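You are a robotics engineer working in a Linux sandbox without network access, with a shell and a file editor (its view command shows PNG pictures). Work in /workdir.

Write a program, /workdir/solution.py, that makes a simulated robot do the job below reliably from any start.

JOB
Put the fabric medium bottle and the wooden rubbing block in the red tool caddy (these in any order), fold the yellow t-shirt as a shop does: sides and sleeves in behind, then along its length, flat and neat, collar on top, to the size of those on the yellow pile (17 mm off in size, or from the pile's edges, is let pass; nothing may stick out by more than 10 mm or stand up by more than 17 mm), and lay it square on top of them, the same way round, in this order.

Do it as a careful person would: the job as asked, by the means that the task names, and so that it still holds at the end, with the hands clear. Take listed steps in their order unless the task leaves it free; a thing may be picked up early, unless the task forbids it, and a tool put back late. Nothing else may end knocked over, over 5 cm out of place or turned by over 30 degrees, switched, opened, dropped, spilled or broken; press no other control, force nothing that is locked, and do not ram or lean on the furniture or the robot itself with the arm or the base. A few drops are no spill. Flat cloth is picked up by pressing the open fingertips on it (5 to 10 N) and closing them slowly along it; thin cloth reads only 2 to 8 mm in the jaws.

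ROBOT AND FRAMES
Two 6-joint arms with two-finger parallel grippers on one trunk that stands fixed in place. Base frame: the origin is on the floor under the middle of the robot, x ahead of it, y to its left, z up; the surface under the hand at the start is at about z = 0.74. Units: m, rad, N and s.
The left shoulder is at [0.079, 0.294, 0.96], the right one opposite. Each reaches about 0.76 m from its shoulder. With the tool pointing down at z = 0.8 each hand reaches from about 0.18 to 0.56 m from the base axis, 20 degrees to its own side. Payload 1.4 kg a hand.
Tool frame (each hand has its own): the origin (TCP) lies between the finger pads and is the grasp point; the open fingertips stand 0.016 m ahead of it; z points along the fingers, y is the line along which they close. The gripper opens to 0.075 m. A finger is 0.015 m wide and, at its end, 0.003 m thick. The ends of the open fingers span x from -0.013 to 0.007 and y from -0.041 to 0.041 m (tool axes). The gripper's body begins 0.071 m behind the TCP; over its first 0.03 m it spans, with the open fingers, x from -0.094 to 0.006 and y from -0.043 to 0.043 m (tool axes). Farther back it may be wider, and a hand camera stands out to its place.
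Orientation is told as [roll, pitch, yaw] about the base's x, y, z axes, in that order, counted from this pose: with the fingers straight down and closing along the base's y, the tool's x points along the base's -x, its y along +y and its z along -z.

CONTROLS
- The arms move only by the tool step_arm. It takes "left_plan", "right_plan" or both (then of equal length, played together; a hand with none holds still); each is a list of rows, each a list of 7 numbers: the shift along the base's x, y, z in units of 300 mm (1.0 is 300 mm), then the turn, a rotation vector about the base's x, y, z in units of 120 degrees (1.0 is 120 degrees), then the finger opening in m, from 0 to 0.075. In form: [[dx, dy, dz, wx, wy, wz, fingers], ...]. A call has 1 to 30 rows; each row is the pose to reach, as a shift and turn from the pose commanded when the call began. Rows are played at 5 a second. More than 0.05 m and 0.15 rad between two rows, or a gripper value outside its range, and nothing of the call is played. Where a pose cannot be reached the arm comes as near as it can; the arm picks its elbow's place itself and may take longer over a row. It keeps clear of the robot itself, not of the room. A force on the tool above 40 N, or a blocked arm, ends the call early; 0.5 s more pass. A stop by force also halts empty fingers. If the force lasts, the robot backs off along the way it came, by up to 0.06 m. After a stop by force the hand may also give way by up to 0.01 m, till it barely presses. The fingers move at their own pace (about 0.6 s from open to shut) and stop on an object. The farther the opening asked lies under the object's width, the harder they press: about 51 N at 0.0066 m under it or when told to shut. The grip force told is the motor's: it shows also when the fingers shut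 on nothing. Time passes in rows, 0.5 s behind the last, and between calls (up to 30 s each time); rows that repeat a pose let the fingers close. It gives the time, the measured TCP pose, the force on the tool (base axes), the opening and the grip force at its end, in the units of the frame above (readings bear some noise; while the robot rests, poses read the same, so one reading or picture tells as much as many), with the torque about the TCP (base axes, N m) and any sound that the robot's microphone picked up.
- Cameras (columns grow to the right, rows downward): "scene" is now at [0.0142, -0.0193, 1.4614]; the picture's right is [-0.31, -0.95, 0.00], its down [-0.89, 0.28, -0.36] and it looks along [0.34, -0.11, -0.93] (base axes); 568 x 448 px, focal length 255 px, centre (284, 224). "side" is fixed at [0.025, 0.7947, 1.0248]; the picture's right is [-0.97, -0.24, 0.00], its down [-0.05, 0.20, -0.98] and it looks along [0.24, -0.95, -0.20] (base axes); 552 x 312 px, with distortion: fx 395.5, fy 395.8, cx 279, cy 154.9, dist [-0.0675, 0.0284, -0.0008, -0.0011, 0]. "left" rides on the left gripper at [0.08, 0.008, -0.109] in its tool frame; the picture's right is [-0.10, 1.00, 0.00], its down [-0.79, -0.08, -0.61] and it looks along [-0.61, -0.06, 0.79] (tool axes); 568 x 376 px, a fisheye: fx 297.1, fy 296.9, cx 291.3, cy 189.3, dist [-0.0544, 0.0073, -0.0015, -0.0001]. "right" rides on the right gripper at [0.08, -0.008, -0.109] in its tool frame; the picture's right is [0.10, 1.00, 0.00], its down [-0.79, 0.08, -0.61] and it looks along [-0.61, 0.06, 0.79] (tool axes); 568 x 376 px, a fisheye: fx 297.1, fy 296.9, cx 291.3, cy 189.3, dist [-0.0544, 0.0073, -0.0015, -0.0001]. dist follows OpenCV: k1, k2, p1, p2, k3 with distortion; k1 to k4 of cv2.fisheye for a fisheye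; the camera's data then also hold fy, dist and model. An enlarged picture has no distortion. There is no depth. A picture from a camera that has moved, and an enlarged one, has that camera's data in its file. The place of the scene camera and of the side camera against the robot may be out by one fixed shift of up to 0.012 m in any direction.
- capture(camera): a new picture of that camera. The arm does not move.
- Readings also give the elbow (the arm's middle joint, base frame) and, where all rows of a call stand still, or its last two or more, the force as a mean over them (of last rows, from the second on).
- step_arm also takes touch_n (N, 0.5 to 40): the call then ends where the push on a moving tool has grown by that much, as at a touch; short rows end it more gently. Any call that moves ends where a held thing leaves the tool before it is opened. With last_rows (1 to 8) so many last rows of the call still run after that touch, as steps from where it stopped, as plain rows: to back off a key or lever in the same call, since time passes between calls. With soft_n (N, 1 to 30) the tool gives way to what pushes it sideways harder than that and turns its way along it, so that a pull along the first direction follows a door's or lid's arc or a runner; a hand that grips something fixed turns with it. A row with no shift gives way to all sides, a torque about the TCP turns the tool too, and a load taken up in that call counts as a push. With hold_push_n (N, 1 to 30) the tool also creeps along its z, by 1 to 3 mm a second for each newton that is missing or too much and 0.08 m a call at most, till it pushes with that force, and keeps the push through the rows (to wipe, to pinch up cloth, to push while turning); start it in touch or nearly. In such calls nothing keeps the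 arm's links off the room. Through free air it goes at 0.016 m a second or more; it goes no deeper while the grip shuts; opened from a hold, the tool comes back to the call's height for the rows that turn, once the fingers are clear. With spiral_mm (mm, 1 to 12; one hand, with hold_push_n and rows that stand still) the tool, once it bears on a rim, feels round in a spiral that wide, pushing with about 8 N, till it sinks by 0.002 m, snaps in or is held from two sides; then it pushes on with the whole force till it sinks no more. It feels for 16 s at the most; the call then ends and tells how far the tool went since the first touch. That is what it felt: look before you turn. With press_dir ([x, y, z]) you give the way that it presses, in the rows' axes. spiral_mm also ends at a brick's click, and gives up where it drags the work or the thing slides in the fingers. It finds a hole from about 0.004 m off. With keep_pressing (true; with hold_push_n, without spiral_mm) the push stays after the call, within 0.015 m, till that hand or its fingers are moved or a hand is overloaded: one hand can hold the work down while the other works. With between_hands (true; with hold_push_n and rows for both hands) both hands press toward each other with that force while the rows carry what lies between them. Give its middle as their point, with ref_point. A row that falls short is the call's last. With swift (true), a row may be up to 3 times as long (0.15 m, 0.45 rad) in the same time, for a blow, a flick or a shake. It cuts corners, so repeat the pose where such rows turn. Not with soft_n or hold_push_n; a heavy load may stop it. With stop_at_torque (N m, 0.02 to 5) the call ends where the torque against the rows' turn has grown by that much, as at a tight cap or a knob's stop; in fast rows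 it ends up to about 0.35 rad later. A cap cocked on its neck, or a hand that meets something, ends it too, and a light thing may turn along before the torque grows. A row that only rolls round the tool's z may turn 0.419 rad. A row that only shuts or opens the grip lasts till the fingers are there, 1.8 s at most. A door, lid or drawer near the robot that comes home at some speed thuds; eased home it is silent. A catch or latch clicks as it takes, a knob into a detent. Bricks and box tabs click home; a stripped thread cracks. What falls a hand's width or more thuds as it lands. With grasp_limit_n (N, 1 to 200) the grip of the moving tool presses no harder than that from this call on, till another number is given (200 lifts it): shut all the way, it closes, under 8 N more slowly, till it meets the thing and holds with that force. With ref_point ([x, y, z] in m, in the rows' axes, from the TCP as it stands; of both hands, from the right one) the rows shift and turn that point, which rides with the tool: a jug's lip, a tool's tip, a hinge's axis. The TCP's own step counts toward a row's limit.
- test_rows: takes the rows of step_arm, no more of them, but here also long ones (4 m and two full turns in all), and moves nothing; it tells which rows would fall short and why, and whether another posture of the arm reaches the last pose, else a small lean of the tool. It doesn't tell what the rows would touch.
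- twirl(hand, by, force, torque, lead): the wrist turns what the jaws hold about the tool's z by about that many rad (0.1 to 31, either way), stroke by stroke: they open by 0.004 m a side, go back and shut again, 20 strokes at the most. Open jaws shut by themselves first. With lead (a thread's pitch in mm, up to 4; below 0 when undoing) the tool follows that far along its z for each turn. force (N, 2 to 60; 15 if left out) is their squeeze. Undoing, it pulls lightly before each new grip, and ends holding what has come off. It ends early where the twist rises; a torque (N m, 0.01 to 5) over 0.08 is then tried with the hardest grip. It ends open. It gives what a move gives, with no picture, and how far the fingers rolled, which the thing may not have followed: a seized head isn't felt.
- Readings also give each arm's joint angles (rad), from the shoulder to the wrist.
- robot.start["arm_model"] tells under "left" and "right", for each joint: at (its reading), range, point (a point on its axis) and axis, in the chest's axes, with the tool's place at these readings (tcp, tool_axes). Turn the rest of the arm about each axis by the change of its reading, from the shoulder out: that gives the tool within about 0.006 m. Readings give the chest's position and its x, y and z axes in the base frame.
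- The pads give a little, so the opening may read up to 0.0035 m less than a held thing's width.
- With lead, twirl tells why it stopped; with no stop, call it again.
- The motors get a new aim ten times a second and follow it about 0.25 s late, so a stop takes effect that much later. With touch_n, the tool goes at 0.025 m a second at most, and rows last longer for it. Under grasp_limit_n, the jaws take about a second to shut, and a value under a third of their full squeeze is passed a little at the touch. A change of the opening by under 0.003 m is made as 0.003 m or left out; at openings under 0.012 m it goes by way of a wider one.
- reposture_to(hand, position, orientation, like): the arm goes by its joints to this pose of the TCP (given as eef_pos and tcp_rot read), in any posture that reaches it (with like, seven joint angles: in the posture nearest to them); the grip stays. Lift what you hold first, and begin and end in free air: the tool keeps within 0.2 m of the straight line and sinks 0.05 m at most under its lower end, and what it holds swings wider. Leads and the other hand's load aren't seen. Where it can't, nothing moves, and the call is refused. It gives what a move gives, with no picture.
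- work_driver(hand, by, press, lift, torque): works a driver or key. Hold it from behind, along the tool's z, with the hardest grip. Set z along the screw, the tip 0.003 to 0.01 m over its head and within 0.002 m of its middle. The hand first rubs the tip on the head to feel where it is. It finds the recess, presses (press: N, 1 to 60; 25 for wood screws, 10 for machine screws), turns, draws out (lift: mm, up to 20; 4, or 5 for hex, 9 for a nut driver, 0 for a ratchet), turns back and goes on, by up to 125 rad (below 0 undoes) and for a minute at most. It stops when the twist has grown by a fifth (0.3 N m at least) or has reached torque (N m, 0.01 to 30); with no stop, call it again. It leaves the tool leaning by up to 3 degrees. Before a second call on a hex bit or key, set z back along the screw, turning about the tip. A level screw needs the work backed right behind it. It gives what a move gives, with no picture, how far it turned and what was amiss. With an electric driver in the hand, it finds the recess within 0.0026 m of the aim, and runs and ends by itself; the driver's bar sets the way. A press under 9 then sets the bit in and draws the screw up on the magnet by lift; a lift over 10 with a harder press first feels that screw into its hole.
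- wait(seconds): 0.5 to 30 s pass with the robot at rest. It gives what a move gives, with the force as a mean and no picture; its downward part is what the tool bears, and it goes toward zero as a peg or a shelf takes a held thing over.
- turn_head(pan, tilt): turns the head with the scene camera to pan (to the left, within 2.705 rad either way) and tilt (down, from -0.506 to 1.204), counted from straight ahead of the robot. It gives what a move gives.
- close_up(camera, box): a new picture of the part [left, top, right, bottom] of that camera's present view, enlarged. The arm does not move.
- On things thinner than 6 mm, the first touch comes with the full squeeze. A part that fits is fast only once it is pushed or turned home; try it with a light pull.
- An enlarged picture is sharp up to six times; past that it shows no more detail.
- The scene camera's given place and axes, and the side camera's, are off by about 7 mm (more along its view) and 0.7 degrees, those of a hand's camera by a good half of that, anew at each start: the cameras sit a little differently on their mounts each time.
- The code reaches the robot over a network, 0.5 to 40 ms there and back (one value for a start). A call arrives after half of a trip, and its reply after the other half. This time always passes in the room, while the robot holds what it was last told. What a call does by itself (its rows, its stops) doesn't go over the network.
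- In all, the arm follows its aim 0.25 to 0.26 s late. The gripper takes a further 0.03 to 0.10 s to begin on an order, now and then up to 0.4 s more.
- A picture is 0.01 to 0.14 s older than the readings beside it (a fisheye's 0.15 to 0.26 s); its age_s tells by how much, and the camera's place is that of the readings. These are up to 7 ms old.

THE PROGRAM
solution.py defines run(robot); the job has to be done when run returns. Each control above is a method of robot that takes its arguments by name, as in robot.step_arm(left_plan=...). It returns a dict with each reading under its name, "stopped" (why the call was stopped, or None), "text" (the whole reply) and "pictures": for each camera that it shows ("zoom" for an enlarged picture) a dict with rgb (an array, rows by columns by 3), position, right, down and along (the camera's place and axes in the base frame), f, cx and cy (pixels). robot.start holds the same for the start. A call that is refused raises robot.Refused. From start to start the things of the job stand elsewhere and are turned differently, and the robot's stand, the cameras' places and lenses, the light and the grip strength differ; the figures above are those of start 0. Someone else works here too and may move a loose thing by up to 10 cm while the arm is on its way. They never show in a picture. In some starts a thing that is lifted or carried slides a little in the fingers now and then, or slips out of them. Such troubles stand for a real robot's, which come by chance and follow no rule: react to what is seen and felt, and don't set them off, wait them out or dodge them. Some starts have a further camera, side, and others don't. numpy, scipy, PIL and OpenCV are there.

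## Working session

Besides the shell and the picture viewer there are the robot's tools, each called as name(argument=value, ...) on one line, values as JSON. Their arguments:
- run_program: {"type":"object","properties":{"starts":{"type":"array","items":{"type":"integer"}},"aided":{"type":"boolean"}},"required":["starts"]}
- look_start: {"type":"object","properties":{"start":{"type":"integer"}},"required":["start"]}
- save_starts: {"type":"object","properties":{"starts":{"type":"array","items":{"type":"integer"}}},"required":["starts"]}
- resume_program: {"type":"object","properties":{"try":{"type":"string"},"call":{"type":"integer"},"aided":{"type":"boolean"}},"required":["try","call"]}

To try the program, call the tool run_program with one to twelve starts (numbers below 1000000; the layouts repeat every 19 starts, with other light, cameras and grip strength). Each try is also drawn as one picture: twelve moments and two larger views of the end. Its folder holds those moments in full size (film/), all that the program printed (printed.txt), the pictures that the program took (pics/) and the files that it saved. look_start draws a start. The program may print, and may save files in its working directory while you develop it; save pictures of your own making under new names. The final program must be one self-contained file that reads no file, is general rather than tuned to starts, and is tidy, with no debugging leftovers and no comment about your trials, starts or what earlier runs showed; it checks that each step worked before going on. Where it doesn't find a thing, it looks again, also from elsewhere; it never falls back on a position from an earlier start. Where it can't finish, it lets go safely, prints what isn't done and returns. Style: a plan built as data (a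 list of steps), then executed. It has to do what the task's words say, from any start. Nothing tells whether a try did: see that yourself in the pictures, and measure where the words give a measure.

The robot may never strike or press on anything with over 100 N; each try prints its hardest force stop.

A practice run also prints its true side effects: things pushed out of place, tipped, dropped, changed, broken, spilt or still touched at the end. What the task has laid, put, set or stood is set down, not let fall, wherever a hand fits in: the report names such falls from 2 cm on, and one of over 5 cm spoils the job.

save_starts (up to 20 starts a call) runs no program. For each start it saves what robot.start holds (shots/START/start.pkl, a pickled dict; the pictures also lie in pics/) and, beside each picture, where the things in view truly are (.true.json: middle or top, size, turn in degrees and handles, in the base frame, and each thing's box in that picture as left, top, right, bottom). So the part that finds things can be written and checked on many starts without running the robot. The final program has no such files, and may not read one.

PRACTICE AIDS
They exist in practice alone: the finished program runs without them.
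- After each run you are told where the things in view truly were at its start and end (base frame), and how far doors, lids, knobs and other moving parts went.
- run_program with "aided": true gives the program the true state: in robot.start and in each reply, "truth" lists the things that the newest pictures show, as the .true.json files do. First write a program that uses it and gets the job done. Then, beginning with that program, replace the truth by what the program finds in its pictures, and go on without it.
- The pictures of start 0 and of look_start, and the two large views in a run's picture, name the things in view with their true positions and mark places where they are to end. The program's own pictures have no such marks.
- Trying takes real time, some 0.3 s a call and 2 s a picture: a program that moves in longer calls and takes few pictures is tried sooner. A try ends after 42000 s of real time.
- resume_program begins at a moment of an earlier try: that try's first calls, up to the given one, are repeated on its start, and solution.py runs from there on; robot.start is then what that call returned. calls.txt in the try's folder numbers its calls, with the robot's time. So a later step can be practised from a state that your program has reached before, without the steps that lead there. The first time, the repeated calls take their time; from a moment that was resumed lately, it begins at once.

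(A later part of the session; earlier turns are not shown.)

```bash
cd /workdir; cat src/d_arms.py src/e_job.py
```

```text
# ---------------------------------------------------------------- arms

SHOULDERS = {"left": np.array([0.06, 0.3, 0.96]), "right": np.array([0.06, -0.3, 0.96])}
OTHER = {"left": "right", "right": "left"}
UPPER_ARM, FOREARM, CRANK = 0.264, np.hypot(0.245, 0.06), np.arctan2(0.06, 0.245)
JOINT_LOWS = np.array([-1.536, 0.035, -1.536, 0.035, -2.059]) + 0.05
JOINT_HIGHS = np.array([2.059, 3.054, 1.536, 3.107, 2.059]) - 0.05
LEAST_SLACK = 0.022
FINGERS_DOWN = np.diag([-1.0, 1.0, -1.0])
TCP_TO_TIP = np.array([-0.003, 0.0, 0.016])
# What sticks out of a hand, in tool axes from the fingertips: the wrist, the camera, the racks and
# the heels of the fingers; and the room that each, and last the wrist's motor, needs from things.
HAND_PARTS = np.array([(-0.041, 0, -0.1823), (0.083, 0, -0.125), (-0.04, 0.08, -0.10), (-0.04, -0.08, -0.10),
                       (-0.091, 0.043, -0.087), (-0.091, -0.043, -0.087)])
PART_ROOM = np.array([0.05, 0.028, 0.02, 0.02, 0.008, 0.008, 0.046])
WRIST_MOTOR = 0.06
# The room that the upper arm, the forearm and the hand's parts need from the other arm.
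ARM_ROOM = np.array([0.085] * 4 + [0.065] + [0.075] * 5 + [0.05] + [0.075, 0.025, 0.02, 0.02, 0.012, 0.012, 0.02])
# Boxes as (least corner, greatest corner).
TABLE = (-1, -2, 0), (2, 2, TABLE_Z + 0.008)
PLATFORM = (-1, -0.46, 0), (0.178, 0.46, 0.842)
ROW_SHIFT, ROW_TURN = 0.043, 0.14
# How far an arm may lie from its readings, as a shift and an angle for each joint, and how much of that is play.
ARM_ERRORS = np.array([0.012, 0.01, 0.008, *np.radians([0.7, 0.4, 0.9, 3.0, 2.0, 1.5])])
ARM_PLAY = np.array([0.0015, 0.0015, 0.001, *np.radians([0.1, 0.1, 0.1, 0.5, 0.45, 0.4])])
DOWNWARD = {"press_dir": [0, 0, -1]}


def lean_changes(most_yaw, most_roll):
    """Changes of (yaw, pitch, roll), the least disturbing first."""
    changes = np.stack(np.meshgrid(np.arange(-most_yaw, most_yaw + 1, 6), np.arange(-60, 61, 2),
                                   np.arange(-most_roll, most_roll + 1, 3)), -1).reshape(-1, 3)
    return changes[np.argsort(np.square(changes * [1.5, 1, 1]).sum(1), kind="stable")]


ANY_CHANGES, PINCH_CHANGES = lean_changes(12, 63), lean_changes(48, 0)


def attitude(lean):
    """Tool axes for (yaw, pitch, roll). Pitch swings the fingertips ahead, roll swings them to the left."""
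    yaw, pitch, roll = np.moveaxis(np.asarray(lean, float), -1, 0)
    return Rotation.from_euler("ZXY", np.stack([yaw, roll, -pitch], -1), degrees=True).as_matrix() @ FINGERS_DOWN


@dataclass(frozen=True)
class Pose:
    """Where the fingertips are, how the hand leans and how far it is open."""
    tip: np.ndarray
    lean: np.ndarray
    opening: float

    @property
    def tcp(self):
        return self.tip - attitude(self.lean) @ TCP_TO_TIP

    def shifted(self, shift):
        return replace(self, tip=self.tip + shift)

    def opened(self, opening):
        return replace(self, opening=opening)

    def towards(self, other, part):
        return Pose(self.tip + part * (other.tip - self.tip),
                    np.add(self.lean, part * np.subtract(other.lean, self.lean)), other.opening)

    def row_to(self, other):
        turn = Rotation.from_matrix(attitude(other.lean) @ attitude(self.lean).T).as_rotvec()
        return [*(other.tcp - self.tcp) / 0.3, *turn / np.radians(120), other.opening]


PARKED = {"left": Pose(np.array([0.38, 0.42, 1.12]), (15, 60, 0), 0.045),
          "right": Pose(np.array([0.42, -0.42, 1.28]), (-15, 80, 0), 0.045)}


def arm_shape(hand, tip, axes):
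    """For each set of tool axes: points along the arm, and how much more it could stretch (0 past a joint's end)."""
    parts = tip + HAND_PARTS @ axes.transpose(0, 2, 1)
    wrist = parts[:, 0] - SHOULDERS[hand]
    azimuth = np.arctan2(wrist[:, 1], wrist[:, 0])
    turned = Rotation.from_euler("z", -azimuth[:, None]).as_matrix() @ axes @ FINGERS_DOWN
    pitch = np.arctan2(turned[:, 0, 2], turned[:, 2, 2])
    # Places in the arm's plane are complex numbers: up + outward * 1j.
    far = wrist[:, 2] + 1j * (np.hypot(wrist[:, 0], wrist[:, 1]) - 0.02) + 0.074 * np.exp(1j * pitch)
    bend = np.arccos(np.clip((abs(far) ** 2 - UPPER_ARM ** 2 - FOREARM ** 2) / (2 * UPPER_ARM * FOREARM), -1, 1))
    shoulder = np.angle(far) - np.angle(UPPER_ARM + FOREARM * np.exp(1j * bend))
    joints = np.stack([shoulder, bend + CRANK, pitch + np.pi - shoulder - bend - CRANK,
                       np.arccos(np.clip(turned[:, 1, 2], -1, 1)), np.arctan2(turned[:, 1, 0], turned[:, 1, 1])], 1)
    chain = np.hstack([np.outer(np.exp(1j * shoulder), np.linspace(0.05, UPPER_ARM, 5)),
                       far[:, None] - np.outer(np.exp(1j * (shoulder + bend + CRANK)), np.linspace(0.245, 0, 6)),
                       (far - (0.074 - 1j * WRIST_MOTOR) * np.exp(1j * pitch))[:, None]])
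    outward, azimuth = chain.imag + 0.02, azimuth[:, None]
    links = SHOULDERS[hand] + np.stack([outward * np.cos(azimuth), outward * np.sin(azimuth), chain.real], -1)
    within = ((joints > JOINT_LOWS) & (joints < JOINT_HIGHS)).all(1)
    return np.concatenate([links[:, :-1], parts, links[:, -1:]], 1), (UPPER_ARM + FOREARM - abs(far)) * within


def leverage(hand, pose):
    """How the fingertips shift and turn with a shift of the whole arm and with an error in each of its six joints."""
    axes, shoulder = attitude([pose.lean]), SHOULDERS[hand]
    elbow, forearm, wrist = arm_shape(hand, pose.tip, axes)[0][0, [4, 10, 11]]
    across = normed(np.cross(UP, wrist - shoulder))
    joints = np.array([UP, across, across, across, normed(np.cross(across, wrist - forearm)), axes[0, :, 2]])
    levers = pose.tip - np.array([shoulder, shoulder, elbow, forearm, wrist, wrist])
    return np.hstack([np.eye(6, 3), np.hstack([np.cross(joints, levers), joints]).T])


def spaced(at, ends, pace):
    """Evenly spaced rows ({hand: pose}) from one row to another."""
    need = 0.0
    for hand, end in ends.items():
        yaw, pitch, roll = np.radians(np.abs(np.subtract(end.lean, at[hand].lean)))
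        need = max(need, np.linalg.norm(end.tip - at[hand].tip) / pace, np.hypot(yaw + pitch, roll) / ROW_TURN)
    count = max(1, int(np.ceil(need - 1e-6)))
    return [{hand: at[hand].towards(end, k / count) for hand, end in ends.items()} for k in range(1, count + 1)]


class Arms:
    """Moves the hands. Places are as the scene camera sees them; `errors` are what the arms' readings miss of that."""

    def __init__(self, robot):
        self.robot = robot
        self.reading = robot.start
        self.obstacles = {"table": TABLE, "platform": PLATFORM}
        self.errors = {hand: np.zeros(9) for hand in HANDS}
        self.doubts = {hand: np.diag(ARM_ERRORS) ** 2 for hand in HANDS}
        self.aim = {hand: self.measured(hand) for hand in HANDS}

    def width(self, hand):
        return self.reading[hand + "_width"]

    def offset(self, hand, pose):
        """How far the fingertips truly lie from where they are read, in some pose."""
        return leverage(hand, pose)[:3] @ self.errors[hand]

    def as_read(self, hand, pose):
        return pose.shifted(-self.offset(hand, pose))

    def read(self, hand):
        turn = Rotation.from_euler("xyz", self.reading[hand + "_tcp_rot"])
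        yaw, roll, pitch = turn.as_euler("ZXY", degrees=True)
        tip = self.reading[hand + "_eef_pos"] + turn.apply(FINGERS_DOWN @ TCP_TO_TIP)
        return Pose(tip, np.array([yaw, -pitch, roll]), min(self.width(hand), 0.075))

    def measured(self, hand):
        pose = self.read(hand)
        return pose.shifted(self.offset(hand, pose))

    def levelled(self, hand, pose):
        """The pose, rolled against the hand's present error, so that both fingertips are truly as high."""
        twist = np.degrees(leverage(hand, pose)[3:5] @ self.errors[hand])
        error = self.measured(hand).lean[2] - self.aim[hand].lean[2] + twist @ unit(pose.lean[0])
        return replace(pose, lean=pose.lean - np.clip([0, 0, error], -7, 7))

    def set_errors(self, hand, errors):
        self.aim[hand] = self.aim[hand].shifted(leverage(hand, self.aim[hand])[:3] @ (errors - self.errors[hand]))
        self.errors[hand] = errors

    def correct(self, hand, shift):
        """Notes that the whole arm lies so much farther on than was thought."""
        self.set_errors(hand, self.errors[hand] + np.pad(shift, (0, 6)))

    def calibrate(self, hand, view, outline):
        """Weighs what a hand's camera shows of an outline against what is known of the arm (a Kalman step).

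        Returns the view from where the camera truly is, or None if the outline is not seen.
        """
        pose = self.read(hand)
        levers, doubt = leverage(hand, pose), self.doubts[hand] + np.diag(ARM_PLAY) ** 2
        expected, spread = levers @ self.errors[hand], levers @ doubt @ levers.T
        view, tip = view.moved(expected, pose.tip), pose.tip + expected[:3]
        fit = register(view, outline, tip, spread, noise=5.0)
        if fit.matched < 160 or np.linalg.norm(fit.motion[:3]) > 0.04:
            return None
        gain = doubt @ levers.T
        self.set_errors(hand, self.errors[hand] + gain @ np.linalg.solve(spread, fit.motion))
        self.doubts[hand] = doubt - gain @ np.linalg.solve(np.eye(6) + fit.knowledge @ spread, fit.knowledge) @ gain.T
        return view.moved(fit.motion, tip)

    def allows(self, hand, tip, leans, other=None, margin=0.005, slack=LEAST_SLACK):
        """For each lean, whether the hand can be at tip with it, clear of things and of the other hand's pose."""
        leans = np.atleast_2d(leans)
        offset = self.offset(hand, Pose(tip, leans[0], 0.0))
        points, spare = arm_shape(hand, tip - offset, attitude(leans))
        free = spare > slack
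        parts = points[:, -len(PART_ROOM):]
        for low, high in [PLATFORM, *(np.subtract(box, offset) for box in self.obstacles.values())]:
            free &= (np.linalg.norm(parts - np.clip(parts, low, high), axis=2) > PART_ROOM).all(1)
        if other is not None:
            others = arm_shape(OTHER[hand], self.as_read(OTHER[hand], other).tip, attitude([other.lean]))[0][0]
            gaps = np.linalg.norm(points[free][:, :, None] - others, axis=3) - ARM_ROOM - ARM_ROOM[:, None]
            free[free] = (gaps > margin).all((1, 2))
        return free

    def posture(self, hand, pose, changes=ANY_CHANGES, **limits):
        """The pose, leaning as little otherwise as the arm needs; None if no lean will do."""
        for some in np.split(changes, [1, 100, 500, 1500, 3000, 6000]):
            if len(some):
                free = self.allows(hand, pose.tip, pose.lean + some, **limits)
                if free.any():
                    return replace(pose, lean=pose.lean + some[free.argmax()])
        return None

    def move(self, ways, pace=ROW_SHIFT):
        """Takes each hand through its list of poses, leaning as it has to. Returns whether they got through."""
        for margin in (0.005, 0.02, 0.035):
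            rows = self._route(ways, pace, margin)
            samples = [rows[k] for k in np.linspace(0, len(rows) - 1, min(len(rows), 30)).round().astype(int)]
            if "fall short" not in self.robot.test_rows(**self._plans(samples))["text"]:
                return self.play(rows)
        raise Trouble("an arm finds no clear way")

    def _route(self, ways, pace, margin):
        """The rows along the ways. Where both hands move, the left one makes room for the right one."""
        rows, at = [], self.aim
        for leg in zip(*ways.values()):
            ends = dict(zip(ways, leg))
            for row in spaced(at, ends, pace):
                for hand in sorted(row, reverse=True):
                    other = None if hand == "right" and "left" in row else {**self.aim, **row}[OTHER[hand]]
                    row[hand] = (self.posture(hand, row[hand], other=other, margin=margin)
                                 or self.posture(hand, row[hand], other=other, margin=-0.01, slack=0.008) or row[hand])
                rows.append(row)
            at = ends
        return rows

    def _plans(self, rows):
        starts = {hand: self.as_read(hand, self.aim[hand]) for hand in rows[0]}
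        return {hand + "_plan": [start.row_to(self.as_read(hand, row[hand])) for row in rows] for hand, start in starts.items()}

    def play(self, rows, pace=ROW_SHIFT, **options):
        """Plays rows ({hand: pose}) as they are. Returns whether they ran to their end."""
        rows = [row for at, ends in zip([self.aim] + rows, rows) for row in spaced(at, ends, pace)]
        for part in np.array_split(np.array(rows), -(-len(rows) // 30)):
            self.reading = self.robot.step_arm(**self._plans(part), **options)
            ended = self.reading["stopped"] is None and "out of reach" not in self.reading["text"]
            for hand, pose in part[-1].items():
                self.aim[hand] = pose if ended else self.measured(hand).opened(pose.opening)
                if "hold_push_n" in options:
                    sink = self.measured(hand).tip[2] - 0.006 - self.aim[hand].tip[2]
                    self.aim[hand] = self.aim[hand].shifted(sink * UP)
            if not ended:
                return False
        return True

    def settle(self, goals, keep=np.eye(3)):
        """Takes up most of the lag of the soft joints. `keep` projects out directions that must not be forced."""
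        misses = {hand: keep @ (goal.tip - self.measured(hand).tip) for hand, goal in goals.items()}
        row = {hand: self.aim[hand].shifted(np.clip(0.7 * miss, -0.012, 0.012))
               for hand, miss in misses.items() if np.linalg.norm(miss) > 0.0035}
        if row:
            self.play([row])

    def grip(self, hands, opening, **options):
        return self.play([{hand: self.aim[hand].opened(opening) for hand in hands}], **options)

    def touch_down(self, hands, force):
        """Lets the hands creep down until they press with the force. Returns whether all of them do."""
        for _ in range(6):
            heights = {hand: self.measured(hand).tip[2] for hand in hands}
            self.play([{hand: self.aim[hand] for hand in hands}] * 3, hold_push_n=force, **DOWNWARD)
            hands = [hand for hand, z in heights.items()
                     if z - self.measured(hand).tip[2] > 0.0015 or self.reading[hand + "_wrist_force"][2] < force]
            if not hands:
                break
        return not hands

    def park(self, hands=HANDS, rise=0.05):
        """Takes the hands out of the scene camera's way, where the commanded poses are set anew."""
        self.move({hand: [self.aim[hand].shifted(rise * UP), PARKED[hand]] for hand in hands})
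        for hand in hands:
            turn = Rotation.from_matrix(attitude(self.aim[hand].lean) @ FINGERS_DOWN)
            self.reading = self.robot.reposture_to(
                hand=hand, position=self.as_read(hand, self.aim[hand]).tcp.tolist(),
                orientation=turn.as_euler("xyz").tolist(), like=list(self.reading[hand + "_joint angles"]))

# ---------------------------------------------------------------- the job

class Job:
    """The robot, and what is known of the table."""

    def __init__(self, robot):
        self.robot = robot
        self.arms = Arms(robot)
        self.overview = None
        self.scene_error = np.zeros(6)
        self.camera_shifts = {hand: [] for hand in HANDS}
        self.table_edge = None
        self.shirt = None
        self.marks = None
        self.packet_length = None
        self.packet_edges = None
        self.pile = None
        self.pile_top = None
        self.pile_home = None
        self.caddy = None
        self.things = {}

    def scene_view(self, picture):
        view = View(picture)
        return view.moved(self.scene_error, view.position)

    def look_round(self):
        self.overview = self.scene_view(self.robot.capture(camera="scene")["pictures"]["scene"])
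        return self.overview

    def look(self, box):
        """An enlarged scene picture of a box on the table."""
        corners = [(x, y, z) for x in box[:2] for y in box[2:] for z in (TABLE_Z, TABLE_Z + 0.1)]
        pixels = np.clip(self.overview.project(corners), 0, self.overview.light.shape[::-1]).astype(int)
        reply = self.robot.close_up(camera="scene", box=[*pixels.min(0).tolist(), *pixels.max(0).tolist()])
        return self.scene_view(reply["pictures"]["zoom"])

    def sight(self, hand, outline):
        """Learns where a hand truly is from how its camera sees a known outline. Returns its view if it does."""
        view, pose = View(self.robot.capture(camera=hand)["pictures"][hand]), self.arms.read(hand)
        axes, shifts = attitude(pose.lean), self.camera_shifts[hand]
        if pose.opening > 0.04 and self.arms.aim[hand].opening > 0.04 and pose.tip[2] > CLOTH_Z + 0.04:
            fingertips = pose.tip + [(0.01, side * (pose.opening / 2 + 0.0015), 0) for side in (1, -1)] @ axes.T
            shift = camera_shift(view, fingertips)
            shifts += [] if shift is None else [shift @ axes]
        view.position = view.position + axes @ np.median(shifts or [np.zeros(3)], 0)
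        return self.arms.calibrate(hand, view, outline)

    def approach(self, goals):
        """Brings the hands in from above and from the left, which takes up the play in the joints alike each time."""
        self.arms.move({hand: [goal.shifted(raised(0.028 * unit(heading(goal.tip - SHOULDERS[hand]) + 90), 0.02)), goal]
                        for hand, goal in goals.items()})

    def home_in(self, goals, outline):
        """Brings the hands to their goals, looks, and returns how far each trails its command."""
        self.approach(goals)
        for hand in goals:
            self.sight(hand, outline)
        return {hand: self.arms.measured(hand).tip - self.arms.aim[hand].tip for hand in goals}

    def avoid(self, name, points, top):
        box = box_round(points, 0.0)
        self.arms.obstacles[name] = ((box[0], box[2], 0.0), (box[1], box[3], top))

    def set_pile(self, frame, top):
        self.pile, self.pile_top = frame, top
        self.avoid("pile", frame.at(CORNERS * [FOLDED_LENGTH, FOLDED_WIDTH]), top)


def shirt_box(frame):
    return box_round(frame.place(SHIRT_OUTLINE), 0.03)


def see_print(job, near, z):
    """Looks for the print on top of the pile, first near a point, then all over the table. Also returns the view."""
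    for _ in range(3):
        box = box_round(near, 0.19)
        view = job.look(box)
        for oval in find_prints(view, box, z):
            if not is_shirts_print(job, oval) and np.linalg.norm(oval.origin - near) < 0.12:
                return oval, view
        ovals = find_prints(job.look(TABLE_AREA), TABLE_AREA, z)
        near = next((oval.at(-PRINT_ON_PILE) for oval in ovals if not is_shirts_print(job, oval)), near)
    raise Trouble("the pile is not in view")


def is_shirts_print(job, oval):
    return job.shirt and np.linalg.norm(job.shirt.local(oval.origin) - [PRINT_ON_SHIRT, PRINT_FROM_COLLAR], axis=1).min() < 0.08


def see_pile(job, near):
    """The frame of the top shirt of the pile: the origin in its middle, u toward the collar."""
    oval, view = see_print(job, near, PILE_Z)
    guess = oval.shifted(-PRINT_ON_PILE)
    return (fit_outline(view, guess, PILE_OUTLINE) or [guess])[0]


def survey(job):
    """Finds the shirt, the pile and the table's edge, and brings the cameras and the hands to agree."""
    arms = job.arms
    arms.park(rise=0.0)
    for pan, tilt in ((-0.15, 1.0), (-0.3, 1.1), (0.0, 0.9)):
        job.robot.turn_head(pan=pan, tilt=tilt)
        guess = guess_shirt(job.look_round())
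        view = guess and job.look(shirt_box(guess))
        fit = guess and fit_outline(view, guess, SHIRT_OUTLINE, tilt=0.02)
        if fit:
            break
    else:
        raise Trouble("no flat t-shirt in view")
    shirt, job.scene_error = fit
    outline = chart(view.moved(job.scene_error, view.position), shirt_box(shirt), CLOTH_Z)
    arms.move({"left": [Pose(raised(shirt.at((0.1, 0.15)), 0.88), (-30, 0, 0), 0.045)],
               "right": [Pose(raised(shirt.at((0.28, -0.13)), 0.88), (0, 20, 0), 0.045)]})
    for hand in HANDS:
        job.sight(hand, outline)
    common = np.mean([arms.offset(hand, arms.aim[hand]) for hand in HANDS], 0) @ LEVEL
    job.scene_error[:3] -= common
    job.shirt = Frame(shirt.origin - common[:2], shirt.angle)
    for hand in HANDS:
        arms.correct(hand, -common)
    arms.park(rise=0.0)

    view = job.look_round()
    green = view.patches(view.colour("table"), TABLE_AREA, [TABLE_Z], 0.01, cell=0.002)[0]
    job.table_edge = np.percentile(green[:, 0], 0.2)
    arms.obstacles["wall"] = ((-1, -2, 0), (2, green[:, 1].min() + 0.008, 2))
    others = [patch.mean(0) for patch in cloth_patches(view, TABLE_AREA, [PILE_Z], 0.02, cell=0.003)
              if np.linalg.norm(patch.mean(0) - job.shirt.at(SHIRT_MIDDLE)) > 0.2]
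    job.pile_home = see_pile(job, (others or [job.shirt.origin])[0])
    job.set_pile(job.pile_home, PILE_Z)


# ---------------------------------------------------------------- the caddy

@dataclass(frozen=True)
class Thing:
    """Something to be put away. `place` and `set_yaws` are in the caddy's frame."""
    name: str
    find: object
    size: tuple
    height: float
    grip_height: float
    opening: float
    place: tuple
    set_yaws: tuple


BOTTLE = Thing("bottle", find_bottle, (0.04, 0.04), 0.1, 0.046, 0.075, (-0.05, 0.008), (-10, -30, 10))
BLOCK = Thing("block", find_block, (0.07, 0.042), 0.034, 0.026, 0.064, (0.032, -0.003), (12, 24, 36))
CARRY_HEIGHT = 0.08
CADDY_VIEWPOINT = (-0.05, -0.15)


def in_caddy(job, frame):
    return (abs(job.caddy.local(frame.origin)) < CADDY_SIZE / 2 - 0.015).all()


def look_for(job, thing):
    """Looks for a thing and the caddy, first where they are kept, then all over the table."""
    middle = job.shirt.at(SHIRT_MIDDLE)
    for box in ((job.table_edge - 0.01, middle[0] + 0.17, middle[1] + 0.08, middle[1] + 0.52),
                (job.table_edge - 0.01, middle[0] + 0.35, middle[1] - 0.3, middle[1] + 0.6)):
        view = job.look(box)
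        job.caddy = find_caddy(view, box) or job.caddy
        job.things = {other: other.find(view, box) for other in (BOTTLE, BLOCK)}
        if job.things[thing] and job.caddy:
            job.avoid("caddy", job.caddy.at(CORNERS * CADDY_SIZE), TABLE_Z + CADDY_HEIGHT)
            return job.things[thing]
    return None


def finger_room(job, thing, grip):
    """The least gap between the open fingers, set round `grip`, and whatever stands beside a thing."""
    fingers = grip.at([(0, side * (thing.opening / 2 + 0.003)) for side in (1, -1)])
    others = [(frame, other.size) for other, frame in job.things.items() if frame and other is not thing]
    return min(np.linalg.norm(np.maximum(abs(frame.local(fingers)) - np.divide(size, 2), 0), axis=1).min()
               for frame, size in others + [(job.caddy, CADDY_SIZE)])


def roomiest(job, thing, grip):
    """The grip, shifted sideways so that a finger beside a neighbour goes down the middle of the gap."""
    play = (thing.opening - thing.size[1]) / 2
    return grip.shifted((0, max(np.linspace(-0.005, 0.005, 11), key=lambda aside: min(
        finger_room(job, thing, grip.shifted((0, aside))), play - abs(aside)))))


def hold_pose(thing, point, floor, lean):
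    return Pose(raised(point, TABLE_Z + floor + thing.grip_height) + attitude(lean) @ TCP_TO_TIP, lean, thing.opening)


def grips(job, thing, frame):
    """The left hand's poses for taking a thing and for setting it in the caddy, with one pitch for both."""
    azimuth = heading(frame.origin - SHOULDERS["left"][:2])
    if thing is BOTTLE:
        yaws = sorted(0.7 * azimuth + np.array(sorted(range(-80, 81, 10), key=abs)),
                      key=lambda yaw: -min(finger_room(job, thing, Frame(frame.origin, yaw)), 0.025))
    else:
        yaws = [(frame.angle - azimuth + 70) % 180 + azimuth - 70]
    for yaw, pitch, set_yaw in itertools.product(yaws, sorted(range(-36, 40, 2), key=abs), thing.set_yaws):
        poses = (hold_pose(thing, roomiest(job, thing, Frame(frame.origin, yaw)).origin, 0.0, (yaw, pitch, 0)),
                 hold_pose(thing, job.caddy.at(thing.place), 0.004, (job.caddy.angle + set_yaw, pitch, 0)))
        if all(job.arms.allows("left", pose.tip, pose.lean)[0] for pose in poses):
            return poses
    raise Trouble(f"the {thing.name} is out of reach")


def left_hand_view(job):
    return job.sight("left", job.shirt.place(SHIRT_OUTLINE))


def hover_over(job, thing, frame):
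    """Brings the left hand over a thing, following it if it has been moved. Returns where it is."""
    for _ in range(3):
        take, _ = grips(job, thing, frame)
        job.arms.move({"left": [replace(take, tip=raised(take.tip, max(TABLE_Z + thing.height + 0.03, 0.825)))]})
        view = left_hand_view(job)
        seen = thing.find(view, box_round(frame.origin, 0.15)) if view else frame
        if seen is None or np.linalg.norm(seen.origin - frame.origin) < 0.025:
            return seen
        frame = seen
    return None


def holds(job, thing):
    return abs(job.arms.width("left") - thing.size[1]) < 0.011


def pick_up(job, thing, take):
    """Lowers the open fingers round a thing, a little to one side if a finger lands on something, and lifts it."""
    arms = job.arms
    arms.move({"left": [replace(take, tip=raised(take.tip, arms.aim["left"].tip[2]))]}, 0.03)
    for aside in (0.0, -0.004, 0.004, -0.008):
        above = take.shifted(raised(aside * unit(take.lean[0] + 90), thing.height - thing.grip_height + 0.034))
        arms.move({"left": [above]}, 0.03)
        for _ in range(2):
            arms.settle({"left": above}, keep=LEVEL)
        sink = arms.measured("left").tip[2] - take.tip[2]
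        arms.play([{"left": arms.aim["left"].shifted(-sink * UP)}], pace=0.01, touch_n=12)
        if arms.measured("left").tip[2] < take.tip[2] + 0.009:
            arms.grip(["left"], 0.0, grasp_limit_n=35)
            return holds(job, thing) and arms.move({"left": [take.shifted(CARRY_HEIGHT * UP).opened(0.0)]}, 0.03)
        arms.play([{"left": arms.aim["left"].shifted(0.02 * UP)}])
    return False


def set_in_caddy(job, thing, put):
    """Looks at the caddy from beside it, then lowers what the left hand holds onto its floor."""
    arms = job.arms
    above = put.shifted(CARRY_HEIGHT * UP).opened(0.0)
    if not arms.move({"left": [replace(above, tip=raised(job.caddy.at(CADDY_VIEWPOINT), above.tip[2]))]}, 0.03):
        return
    view = left_hand_view(job)
    caddy = view and find_caddy(view, box_round(job.caddy.origin, 0.25)) or job.caddy
    above = above.shifted(raised(caddy.at(thing.place) - job.caddy.at(thing.place), 0.0))
    if not arms.move({"left": [above.shifted(raised(-0.1 * caddy.axes[1], 0.0)), above]}, 0.03):
        return
    for _ in range(2):
        arms.settle({"left": above})
        arms.play([{"left": arms.aim["left"].shifted(-(CARRY_HEIGHT + 0.012) * UP)}], pace=0.008, touch_n=6)
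        if arms.measured("left").tip[2] < put.tip[2] + 0.024 or not holds(job, thing):
            return
        inward = caddy.at(np.multiply(thing.place, (0.6, 0))) - caddy.at(thing.place)
        arms.play([{"left": above}, {"left": (above := above.shifted(raised(inward, 0.0)))}], pace=0.03)


def set_down_and_clear(job, hand, thing):
    """Lowers whatever the hand still holds until it is borne, opens the fingers and parks the hand."""
    arms = job.arms
    lowest = TABLE_Z + thing.grip_height - 0.024
    if holds(job, thing) and arms.measured(hand).tip[2] > lowest + 0.036:
        arms.play([{hand: replace(arms.aim[hand], tip=raised(arms.aim[hand].tip, lowest))}], pace=0.008, touch_n=6)
    arms.grip([hand], max(0.056, arms.aim[hand].opening), grasp_limit_n=200)
    arms.park([hand], rise=max(0.88 - arms.aim[hand].tip[2], 0.0))


def put_in_caddy(job, thing):
    for _ in range(6):
        frame = look_for(job, thing)
        if frame is None:
            continue
        if in_caddy(job, frame):
            job.avoid(thing.name, frame.at(CORNERS * 0.024), TABLE_Z + thing.height + 0.004)
            return
        frame = hover_over(job, thing, frame)
        if frame:
            take, put = grips(job, thing, frame)
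            if pick_up(job, thing, take):
                set_in_caddy(job, thing, put)
        set_down_and_clear(job, "left", thing)
    raise Trouble(f"the {thing.name} is not in the caddy")
```

```bash
cd /workdir; cat src/f_fold.py | head -330
```

```text
# ---------------------------------------------------------------- cloth

PINCH_OPENING, PINCH_PUSH = 0.045, 5
FOUR_PLIES, BOTH_PLIES, ONE_PLY = 0.003, 0.0023, 0.0013
RIDGE, HOVER = 0.018, 0.062
# The way of the opening fingers as (outward, up, opening).
RELEASE = [(0.008, 0.0, 0.024), (0.016, 0.03, 0.024)]


def touching_height(pose):
    """How high the fingertips' middle is when their lowest corner is on the cloth."""
    return CLOTH_Z + np.abs(np.sin(np.radians(pose.lean[1:]))) @ [0.01, pose.opening / 2]


def pinch_pose(job, hand, point, yaw, pitch, **limits):
    pose = Pose(raised(point, CLOTH_Z + 0.005), np.array([yaw, pitch, 0]), PINCH_OPENING)
    return job.arms.posture(hand, pose, PINCH_CHANGES, **limits)


def press_on(job, poses, lags):
    """Sets the open fingertips on the cloth, level, and learns the arms' error in height from the touch."""
    arms = job.arms
    job.approach({hand: pose.shifted(0.04 * UP - lags[hand]) for hand, pose in poses.items()})
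    arms.play([{hand: arms.levelled(hand, pose).shifted(0.01 * UP - lags[hand]) for hand, pose in poses.items()}], pace=0.02)
    if arms.touch_down(poses, PINCH_PUSH):
        for hand, pose in poses.items():
            arms.correct(hand, np.clip(touching_height(pose) - arms.measured(hand).tip[2], -0.02, 0.02) * UP)


def pinch(job, places, outline, least=BOTH_PLIES, along=np.zeros(3)):
    """Presses the open fingertips on the cloth and closes them along it.

    places gives each hand's (point, yaw, pitch); outline is cloth for the hands' cameras to go by.
    In the direction `along` both hands have to miss their points alike.
    """
    arms, misses = job.arms, {}
    poses = {hand: pinch_pose(job, hand, *place) or pinch_pose(job, hand, *place, slack=0.012)
             for hand, place in places.items()}
    if None in poses.values():
        raise Trouble("the shirt is out of reach")
    lags = job.home_in({hand: pose.shifted(HOVER * UP) for hand, pose in poses.items()}, outline)
    for attempt in range(4):
        for _ in range(4):
            press_on(job, poses, lags)
            for hand, pose in poses.items():
                if along.any():
                    job.sight(hand, outline)
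                misses[hand] = LEVEL @ (arms.measured(hand).tip - pose.tip)
            print("misses", misses)
            if all(np.linalg.norm(misses[hand]) < 0.007 for hand in poses) and np.ptp(np.dot(list(misses.values()), along)) < 0.0015:
                break
            others = [misses[hand] @ along * along for hand in misses if hand not in poses]
            lags = {hand: lags[hand] + misses[hand] - sum(others) for hand in poses}
            arms.play([{hand: arms.aim[hand].shifted(0.03 * UP) for hand in poses}])
        else:
            press_on(job, poses, lags)
        arms.grip(poses, 0.0, hold_push_n=PINCH_PUSH, **DOWNWARD)
        poses = {hand: pose.opened(pose.opening + 0.005) for hand, pose in poses.items()
                 if not (least if attempt < 2 else ONE_PLY) <= arms.width(hand) < 0.016}
        if not poses:
            return
        arms.play([{hand: arms.aim[hand].shifted(rise * UP).opened(pose.opening) for hand, pose in poses.items()}
                   for rise in (0.01, 0.04)])
    raise Trouble("the fingers get no hold on the shirt")


def carry_cloth(job, ways, pace):
    if not job.arms.move(ways, pace):
        raise Trouble("an arm was stopped while it carried the shirt")
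    if min(map(job.arms.width, ways)) < 0.001:
        raise Trouble("the shirt slipped out of the fingers")


def let_go(job, hands, outward, way=RELEASE):
    """Opens the fingers so that they wipe the pinched ridge outward, and takes the hands away."""
    arms, outward = job.arms, raised(outward, 0.0)
    arms.move({hand: [arms.aim[hand].shifted(out * outward + up * UP).opened(opening) for out, up, opening in way]
               for hand in hands}, pace=0.016)
    arms.park(hands, rise=0.06)


# ---------------------------------------------------------------- the sides

HEM_POINT, SHOULDER_POINT, SIDE_POINT = np.array([(0.028, 0.092), (0.392, 0.092), (0.13, 0.135)])
HEM_RANGE, STRIP_ANGLE, STRIP_Y = (0.245, 0.303), -5.0, -0.04
TAUT = 0.012
# The way of the held line as (distance to the right of where it ends, height): hanging free, down to
# the right so that the right side lies face down, and back over it so that the left side goes under.
ZIGZAG = [(-0.06, 0.355)] * 4 + [(0.025, 0.316), (0.158, 0.236), (0.235, 0.172),
                                 (0.196, 0.172), (0.1, 0.055), (0.06, 0.026), (RIDGE, 0.012)]
TRAILING = {"left": -30, "right": 0}


def locate_shirt(job, guess, outline):
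    for _ in range(2):
        view = job.look(shirt_box(guess))
        fit = fit_outline(view, guess, outline)
        if fit:
            return fit[0], chart(view, shirt_box(fit[0]), CLOTH_Z)
        guess = guess_shirt(job.look_round()) or guess
    raise Trouble("the shirt does not lie flat where it can be seen")


def hem_in_reach(job):
    """Whether the left hand can pinch the hem with its fingers square to the fold line, and with some reach to spare."""
    pose = pinch_pose(job, "left", job.shirt.at(HEM_POINT) + (0, -0.006), job.shirt.angle, 0)
    return pose is not None and abs(pose.lean[0] - job.shirt.angle) < 15


def shoulder_in_reach(job):
    pose = pinch_pose(job, "right", job.shirt.at(SHOULDER_POINT), job.shirt.angle, 25, slack=0.035)
    return pose is not None and pose.lean[1] < 34


def pinch_and_draw(job, point, in_reach, beyond=0.0):
    """Pinches the flat shirt with the left hand and draws it, away from its middle, till it is in reach."""
    arms = job.arms
    shirt, outline = locate_shirt(job, job.shirt, SHIRT_OUTLINE)
    pinch(job, {"left": (shirt.at(point), shirt.angle, 0)}, outline)
    way = normed(point - SHIRT_MIDDLE)
    for pull in np.arange(0, 0.16, 0.005):
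        job.shirt = shirt.shifted(pull * way)
        if job.shirt.origin[0] < 0.212 or in_reach(job):
            break
    job.shirt = job.shirt.shifted(beyond * way)
    left = Pose(arms.measured("left").tip + raised(job.shirt.origin - shirt.origin, 0.008),
                np.array([*arms.aim["left"].lean[:2], -10]), 0.0)
    right = pinch_pose(job, "right", job.shirt.at(SHOULDER_POINT), shirt.angle, 25)
    carry_cloth(job, {"left": [arms.posture("left", left, other=right, margin=0.025) or left]}, 0.02)


def take_hem(job):
    """Pinches the left fold line at the hem. A shirt that lies too far to the right is first drawn by its side."""
    if not hem_in_reach(job):
        pinch_and_draw(job, SIDE_POINT, hem_in_reach, beyond=0.015)
        let_go(job, ["left"], job.shirt.axes[1])
    pinch_and_draw(job, HEM_POINT, shoulder_in_reach)


def take_shoulder(job):
    job.shirt, outline = locate_shirt(job, job.shirt, SHIRT_OUTLINE[SHIRT_OUTLINE[:, 0] > 0.24])
    pinch(job, {"right": (job.shirt.at(SHOULDER_POINT), job.shirt.angle, 25)}, outline)


def fold_sides(job):
    """Lifts the shirt by the held line and lays it down in a zigzag, which puts both sides in behind."""
    arms = job.arms
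    crease = Frame(np.array([np.clip(job.table_edge + 0.02, *HEM_RANGE), STRIP_Y]), STRIP_ANGLE)
    held = {hand: arms.measured(hand) for hand in HANDS}
    line = held["right"].tip - held["left"].tip
    ways = {}
    for hand, u in (("left", -TAUT / 2), ("right", np.linalg.norm(line) + TAUT / 2)):
        lean = np.array([arms.aim[hand].lean[0] + crease.angle - heading(line), arms.aim[hand].lean[1], 0])
        ways[hand] = [replace(arms.aim[hand], tip=held[hand].tip + 0.04 * UP)]
        ways[hand] += [Pose(raised(crease.at((HEM_POINT[0] + u, -aside)), CLOTH_Z + height), lean, 0.0)
                       for aside, height in ZIGZAG]
        ways[hand][-3:] = [replace(pose, lean=lean + (0, 0, TRAILING[hand])) for pose in ways[hand][-3:]]
    carry_cloth(job, {hand: way[:5] for hand, way in ways.items()}, pace=0.025)
    carry_cloth(job, {hand: way[5:8] for hand, way in ways.items()}, pace=0.025)
    carry_cloth(job, {hand: way[8:] for hand, way in ways.items()}, pace=0.025)
    across = raised(crease.axes[1], 0.0)
    arms.settle({hand: way[-1] for hand, way in ways.items()}, keep=np.outer(across, across))
    let_go(job, HANDS, crease.axes[1])
    job.shirt = crease.shifted((SHIRT_LENGTH, -FOLDED_WIDTH / 2))
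    job.hook("strip")


# ---------------------------------------------------------------- the partly folded shirt

# From here on the shirt's frame has its origin on the middle line, level with the collar's tips.
STRIP_THICKNESS, PACKET_THICKNESS = 0.011, 0.024


def see_folded(job, length, z):
    """A view of the partly folded shirt, and the points that it covers at height z."""
    middle = job.shirt.shifted((-length / 2, 0))
    for box in (box_round(middle.at(CORNERS * [length, FOLDED_WIDTH]), 0.06), TABLE_AREA):
        view = job.look(box)
        patches = cloth_patches(view, box, [z], length / 10)
        if patches:
            return view, min(patches, key=lambda patch: np.linalg.norm(patch.mean(0) - middle.origin))
    raise Trouble("the shirt is not in view")


def folded_edges(view, points, thickness):
    """The edges in space of the partly folded shirt: its rim half way up, its print on top."""
    inside, outline = cKDTree(points[::7]), []
    for part, inner in ((0.4, False), (1.0, True)):
        edges = chart(view, box_round(points, 0.02), CLOTH_Z + part * thickness)
        cover = inside.query_ball_point(edges[:, :2], 0.01, return_length=True)
        outline.append(edges[(cover > 0) & ((cover > 36) == inner)])
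    return np.vstack(outline)


def find_collar(view, guess, z):
    """The point between the collar's tips, which lie at height z near the origin of a frame."""
    patches = cloth_patches(view, box_round(guess.origin, 0.13), [z], 0.002)
    if not patches:
        raise Trouble("the collar is not in view")
    points = np.vstack(patches)
    for _ in range(2):
        u, v = guess.local(points).T
        tips = [points[np.where((abs(side * v - 0.055) < 0.028) & (u < 0.07), u, -1).argmax()] for side in (1, -1)]
        guess = Frame(np.mean(tips, 0), guess.angle)
    return guess.origin


def find_marks(job, view, points, floor, thickness):
    """The middles of the collar and of the print of the partly folded shirt."""
    oval = next(find_prints(view, box_round(points, 0.0), floor + thickness), None)
    if oval is None:
        raise Trouble("the shirt does not lie face up")
    guess = Frame(oval.origin, job.shirt.angle).shifted(-PRINT_FROM_COLLAR)
    return np.array([find_collar(view, guess, floor + 0.003), oval.origin])


def frame_through(marks, points):
    """The frame in which two points lie at two marks, the first of them exactly."""
    return Frame(points[0], heading(points[0] - points[1]) - heading(marks[0] - marks[1])).shifted(-marks[0])


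def side_line(frame, points, side):
    """A frame along the left (1) or right (-1) edge of the shirt with its sides folded in."""
    u, v = frame.local(points).T
    stations = np.arange(0.05 - SHIRT_LENGTH, -0.055, 0.01)
    edge = [side * np.max(side * v[abs(u - station) < 0.002], initial=-1.0) for station in stations]
    slope, offset = np.polyfit(stations, edge, 1)
    return Frame(frame.at((0, offset)), frame.angle + np.degrees(np.arctan(slope)))


def measure_strip(job):
    """Sets the frame of the shirt with its sides folded in, and the places of its marks. Returns its width and edges."""
    view, points = see_folded(job, SHIRT_LENGTH, CLOTH_Z + 0.4 * STRIP_THICKNESS)
    marks = find_marks(job, view, points, CLOTH_Z, STRIP_THICKNESS)
    job.shirt = Frame(marks[0], job.shirt.angle)
    for _ in range(2):
        left, right = (side_line(job.shirt, points, side) for side in (1, -1))
        job.shirt = Frame((left.origin + right.origin) / 2, (left.angle + right.angle) / 2)
    job.marks = job.shirt.local(marks)
    middle = (-SHIRT_LENGTH / 2, 0)
    return np.linalg.norm(left.at(middle) - right.at(middle)), folded_edges(view, points, STRIP_THICKNESS)


def measure_packet(job):
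    """Sets the frame, the length and the edges of the folded shirt."""
    view, points = see_folded(job, FOLDED_LENGTH, CLOTH_Z + 0.4 * PACKET_THICKNESS)
    job.shirt = frame_through(job.marks, find_marks(job, view, points, CLOTH_Z, PACKET_THICKNESS))
    u, v = job.shirt.local(points).T
    job.packet_length = -np.mean([u[abs(v - side * PINCH_ASIDE) < 0.008].min(initial=0.0) for side in (1, -1)])
    job.packet_edges = folded_edges(view, points, PACKET_THICKNESS)


# ---------------------------------------------------------------- the length

# How far the last fold lies from the collar's tips, and each pinch from the middle line.
FOLD_FROM_COLLAR, PINCH_ASIDE = 0.222, 0.055
# How the hands are held across the shirt, as (yaw, pitch): leaning apart, with their bodies side by side.
CROSS_LEANS = {"left": (-98, 38), "right": (78, 36)}
# The way of the held fold as (distance toward the collar, height): up and on till the hem stands on
# its edge, then back, which tips the hem over. Both ends stay on the table, and so the sides stay in.
TUCKING = [(0.005, 0.035), (0.06, 0.115), (0.135, 0.162), (0.06, 0.152), (-0.1, 0.15), (-0.135, 0.1), (-0.15, 0.06)]
# The last steps of the way as (length, height); before each, the collar half is turned into line.
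ALIGNING = [(0.018, 0.035), (0.017, 0.016)]


def pinch_across(job, u, outline, least):
    """Pinches the folded shirt near both its sides. Returns where in its frame each hand holds it."""
    pinch(job, {hand: (job.shirt.at((u, side * PINCH_ASIDE)), *CROSS_LEANS[hand]) for hand, side in SIDES.items()},
          outline, least=least, along=raised(job.shirt.axes[0], 0.0))
    return {hand: job.shirt.local(job.arms.measured(hand).tip) for hand in HANDS}


def held_pose(hand, point, z, tilt=0):
    """A pose of a hand that holds the shirt across; a tilt swings its fingertips toward the collar."""
    return Pose(raised(point, z), np.array([*CROSS_LEANS[hand], SIDES[hand] * tilt]), 0.0)


def follow_collar(job, held, z):
    """Sets the frame of the held shirt by where the hands are and where its collar is seen, at height z."""
    grip = np.mean(list(held.values()), 0)
    hands = np.mean([job.arms.measured(hand).tip[:2] for hand in HANDS], 0)
    guess = Frame(hands, job.shirt.angle).shifted(job.marks[0] - grip - (RIDGE, 0))
    collar = find_collar(job.look(box_round(guess.origin, 0.14)), guess, z)
    job.shirt = frame_through([job.marks[0], grip], [collar, hands])


def draw_to(job, goal, z):
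    """Moves the hands, at height z, as the held shirt has to move to lie at goal."""
    carry_cloth(job, {hand: [replace(aim, tip=raised(goal.at(job.shirt.local(aim.tip)), z))]
                      for hand, aim in job.arms.aim.items()}, 0.012)
    job.shirt = goal


def fold_length(job):
    """Lifts the middle of the shirt and lays the collar half over the hem half."""
    width, outline = measure_strip(job)
    print("width", width, job.shirt, job.marks)
    strip, held = job.shirt, pinch_across(job, -FOLD_FROM_COLLAR, outline, FOUR_PLIES)
    print("held", held)
    ways = {hand: [held_pose(hand, strip.at((u - FOLD_FROM_COLLAR, held[hand][1] + 0.002 * side)), CLOTH_Z + height)
                   for u, height in TUCKING] for hand, side in SIDES.items()}
    carry_cloth(job, {hand: way[:3] for hand, way in ways.items()}, 0.03)
    job.hook("top")
    carry_cloth(job, {hand: way[3:] for hand, way in ways.items()}, 0.03)
    for step, height in ALIGNING:
        follow_collar(job, held, CLOTH_Z + 0.003)
        print("ALIGN", strip.local(job.shirt.origin), job.shirt.angle - strip.angle)
        draw_to(job, strip.shifted((strip.local(job.shirt.origin)[0] - step, 0)), CLOTH_Z + height)
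    let_go(job, HANDS, -strip.axes[0])
    job.hook("folded")


# ---------------------------------------------------------------- sliding

PILE_SPOTS, PILE_PRESS = [(0, 0), (-0.03, 0.015), (-0.05, 0.03)], 9
PACKET_SPOTS, PACKET_PRESS = [(-0.12, 0), (-0.135, 0), (-0.15, 0)], 5
WORKING_ANGLE, WORKING_GAP = -3.0, 0.025


def press_poses(job, frames, spots, z):
    """The right hand's poses on one spot of a thing as it goes through some frames, with the fingertips side by side."""
    for spot, yaw, pitch in itertools.product(spots, (0, -10, 10, -20, 20), sorted(range(-20, 42, 4), key=abs)):
        poses = [Pose(raised(frame.at(spot), z), np.array([frame.angle + yaw, pitch, 0]), 0.075) for frame in frames]
        if all(job.arms.allows("right", pose.tip, pose.lean)[0] for pose in poses):
            return poses
    raise Trouble("a shirt is out of reach")


def slide(job, poses, force):
```

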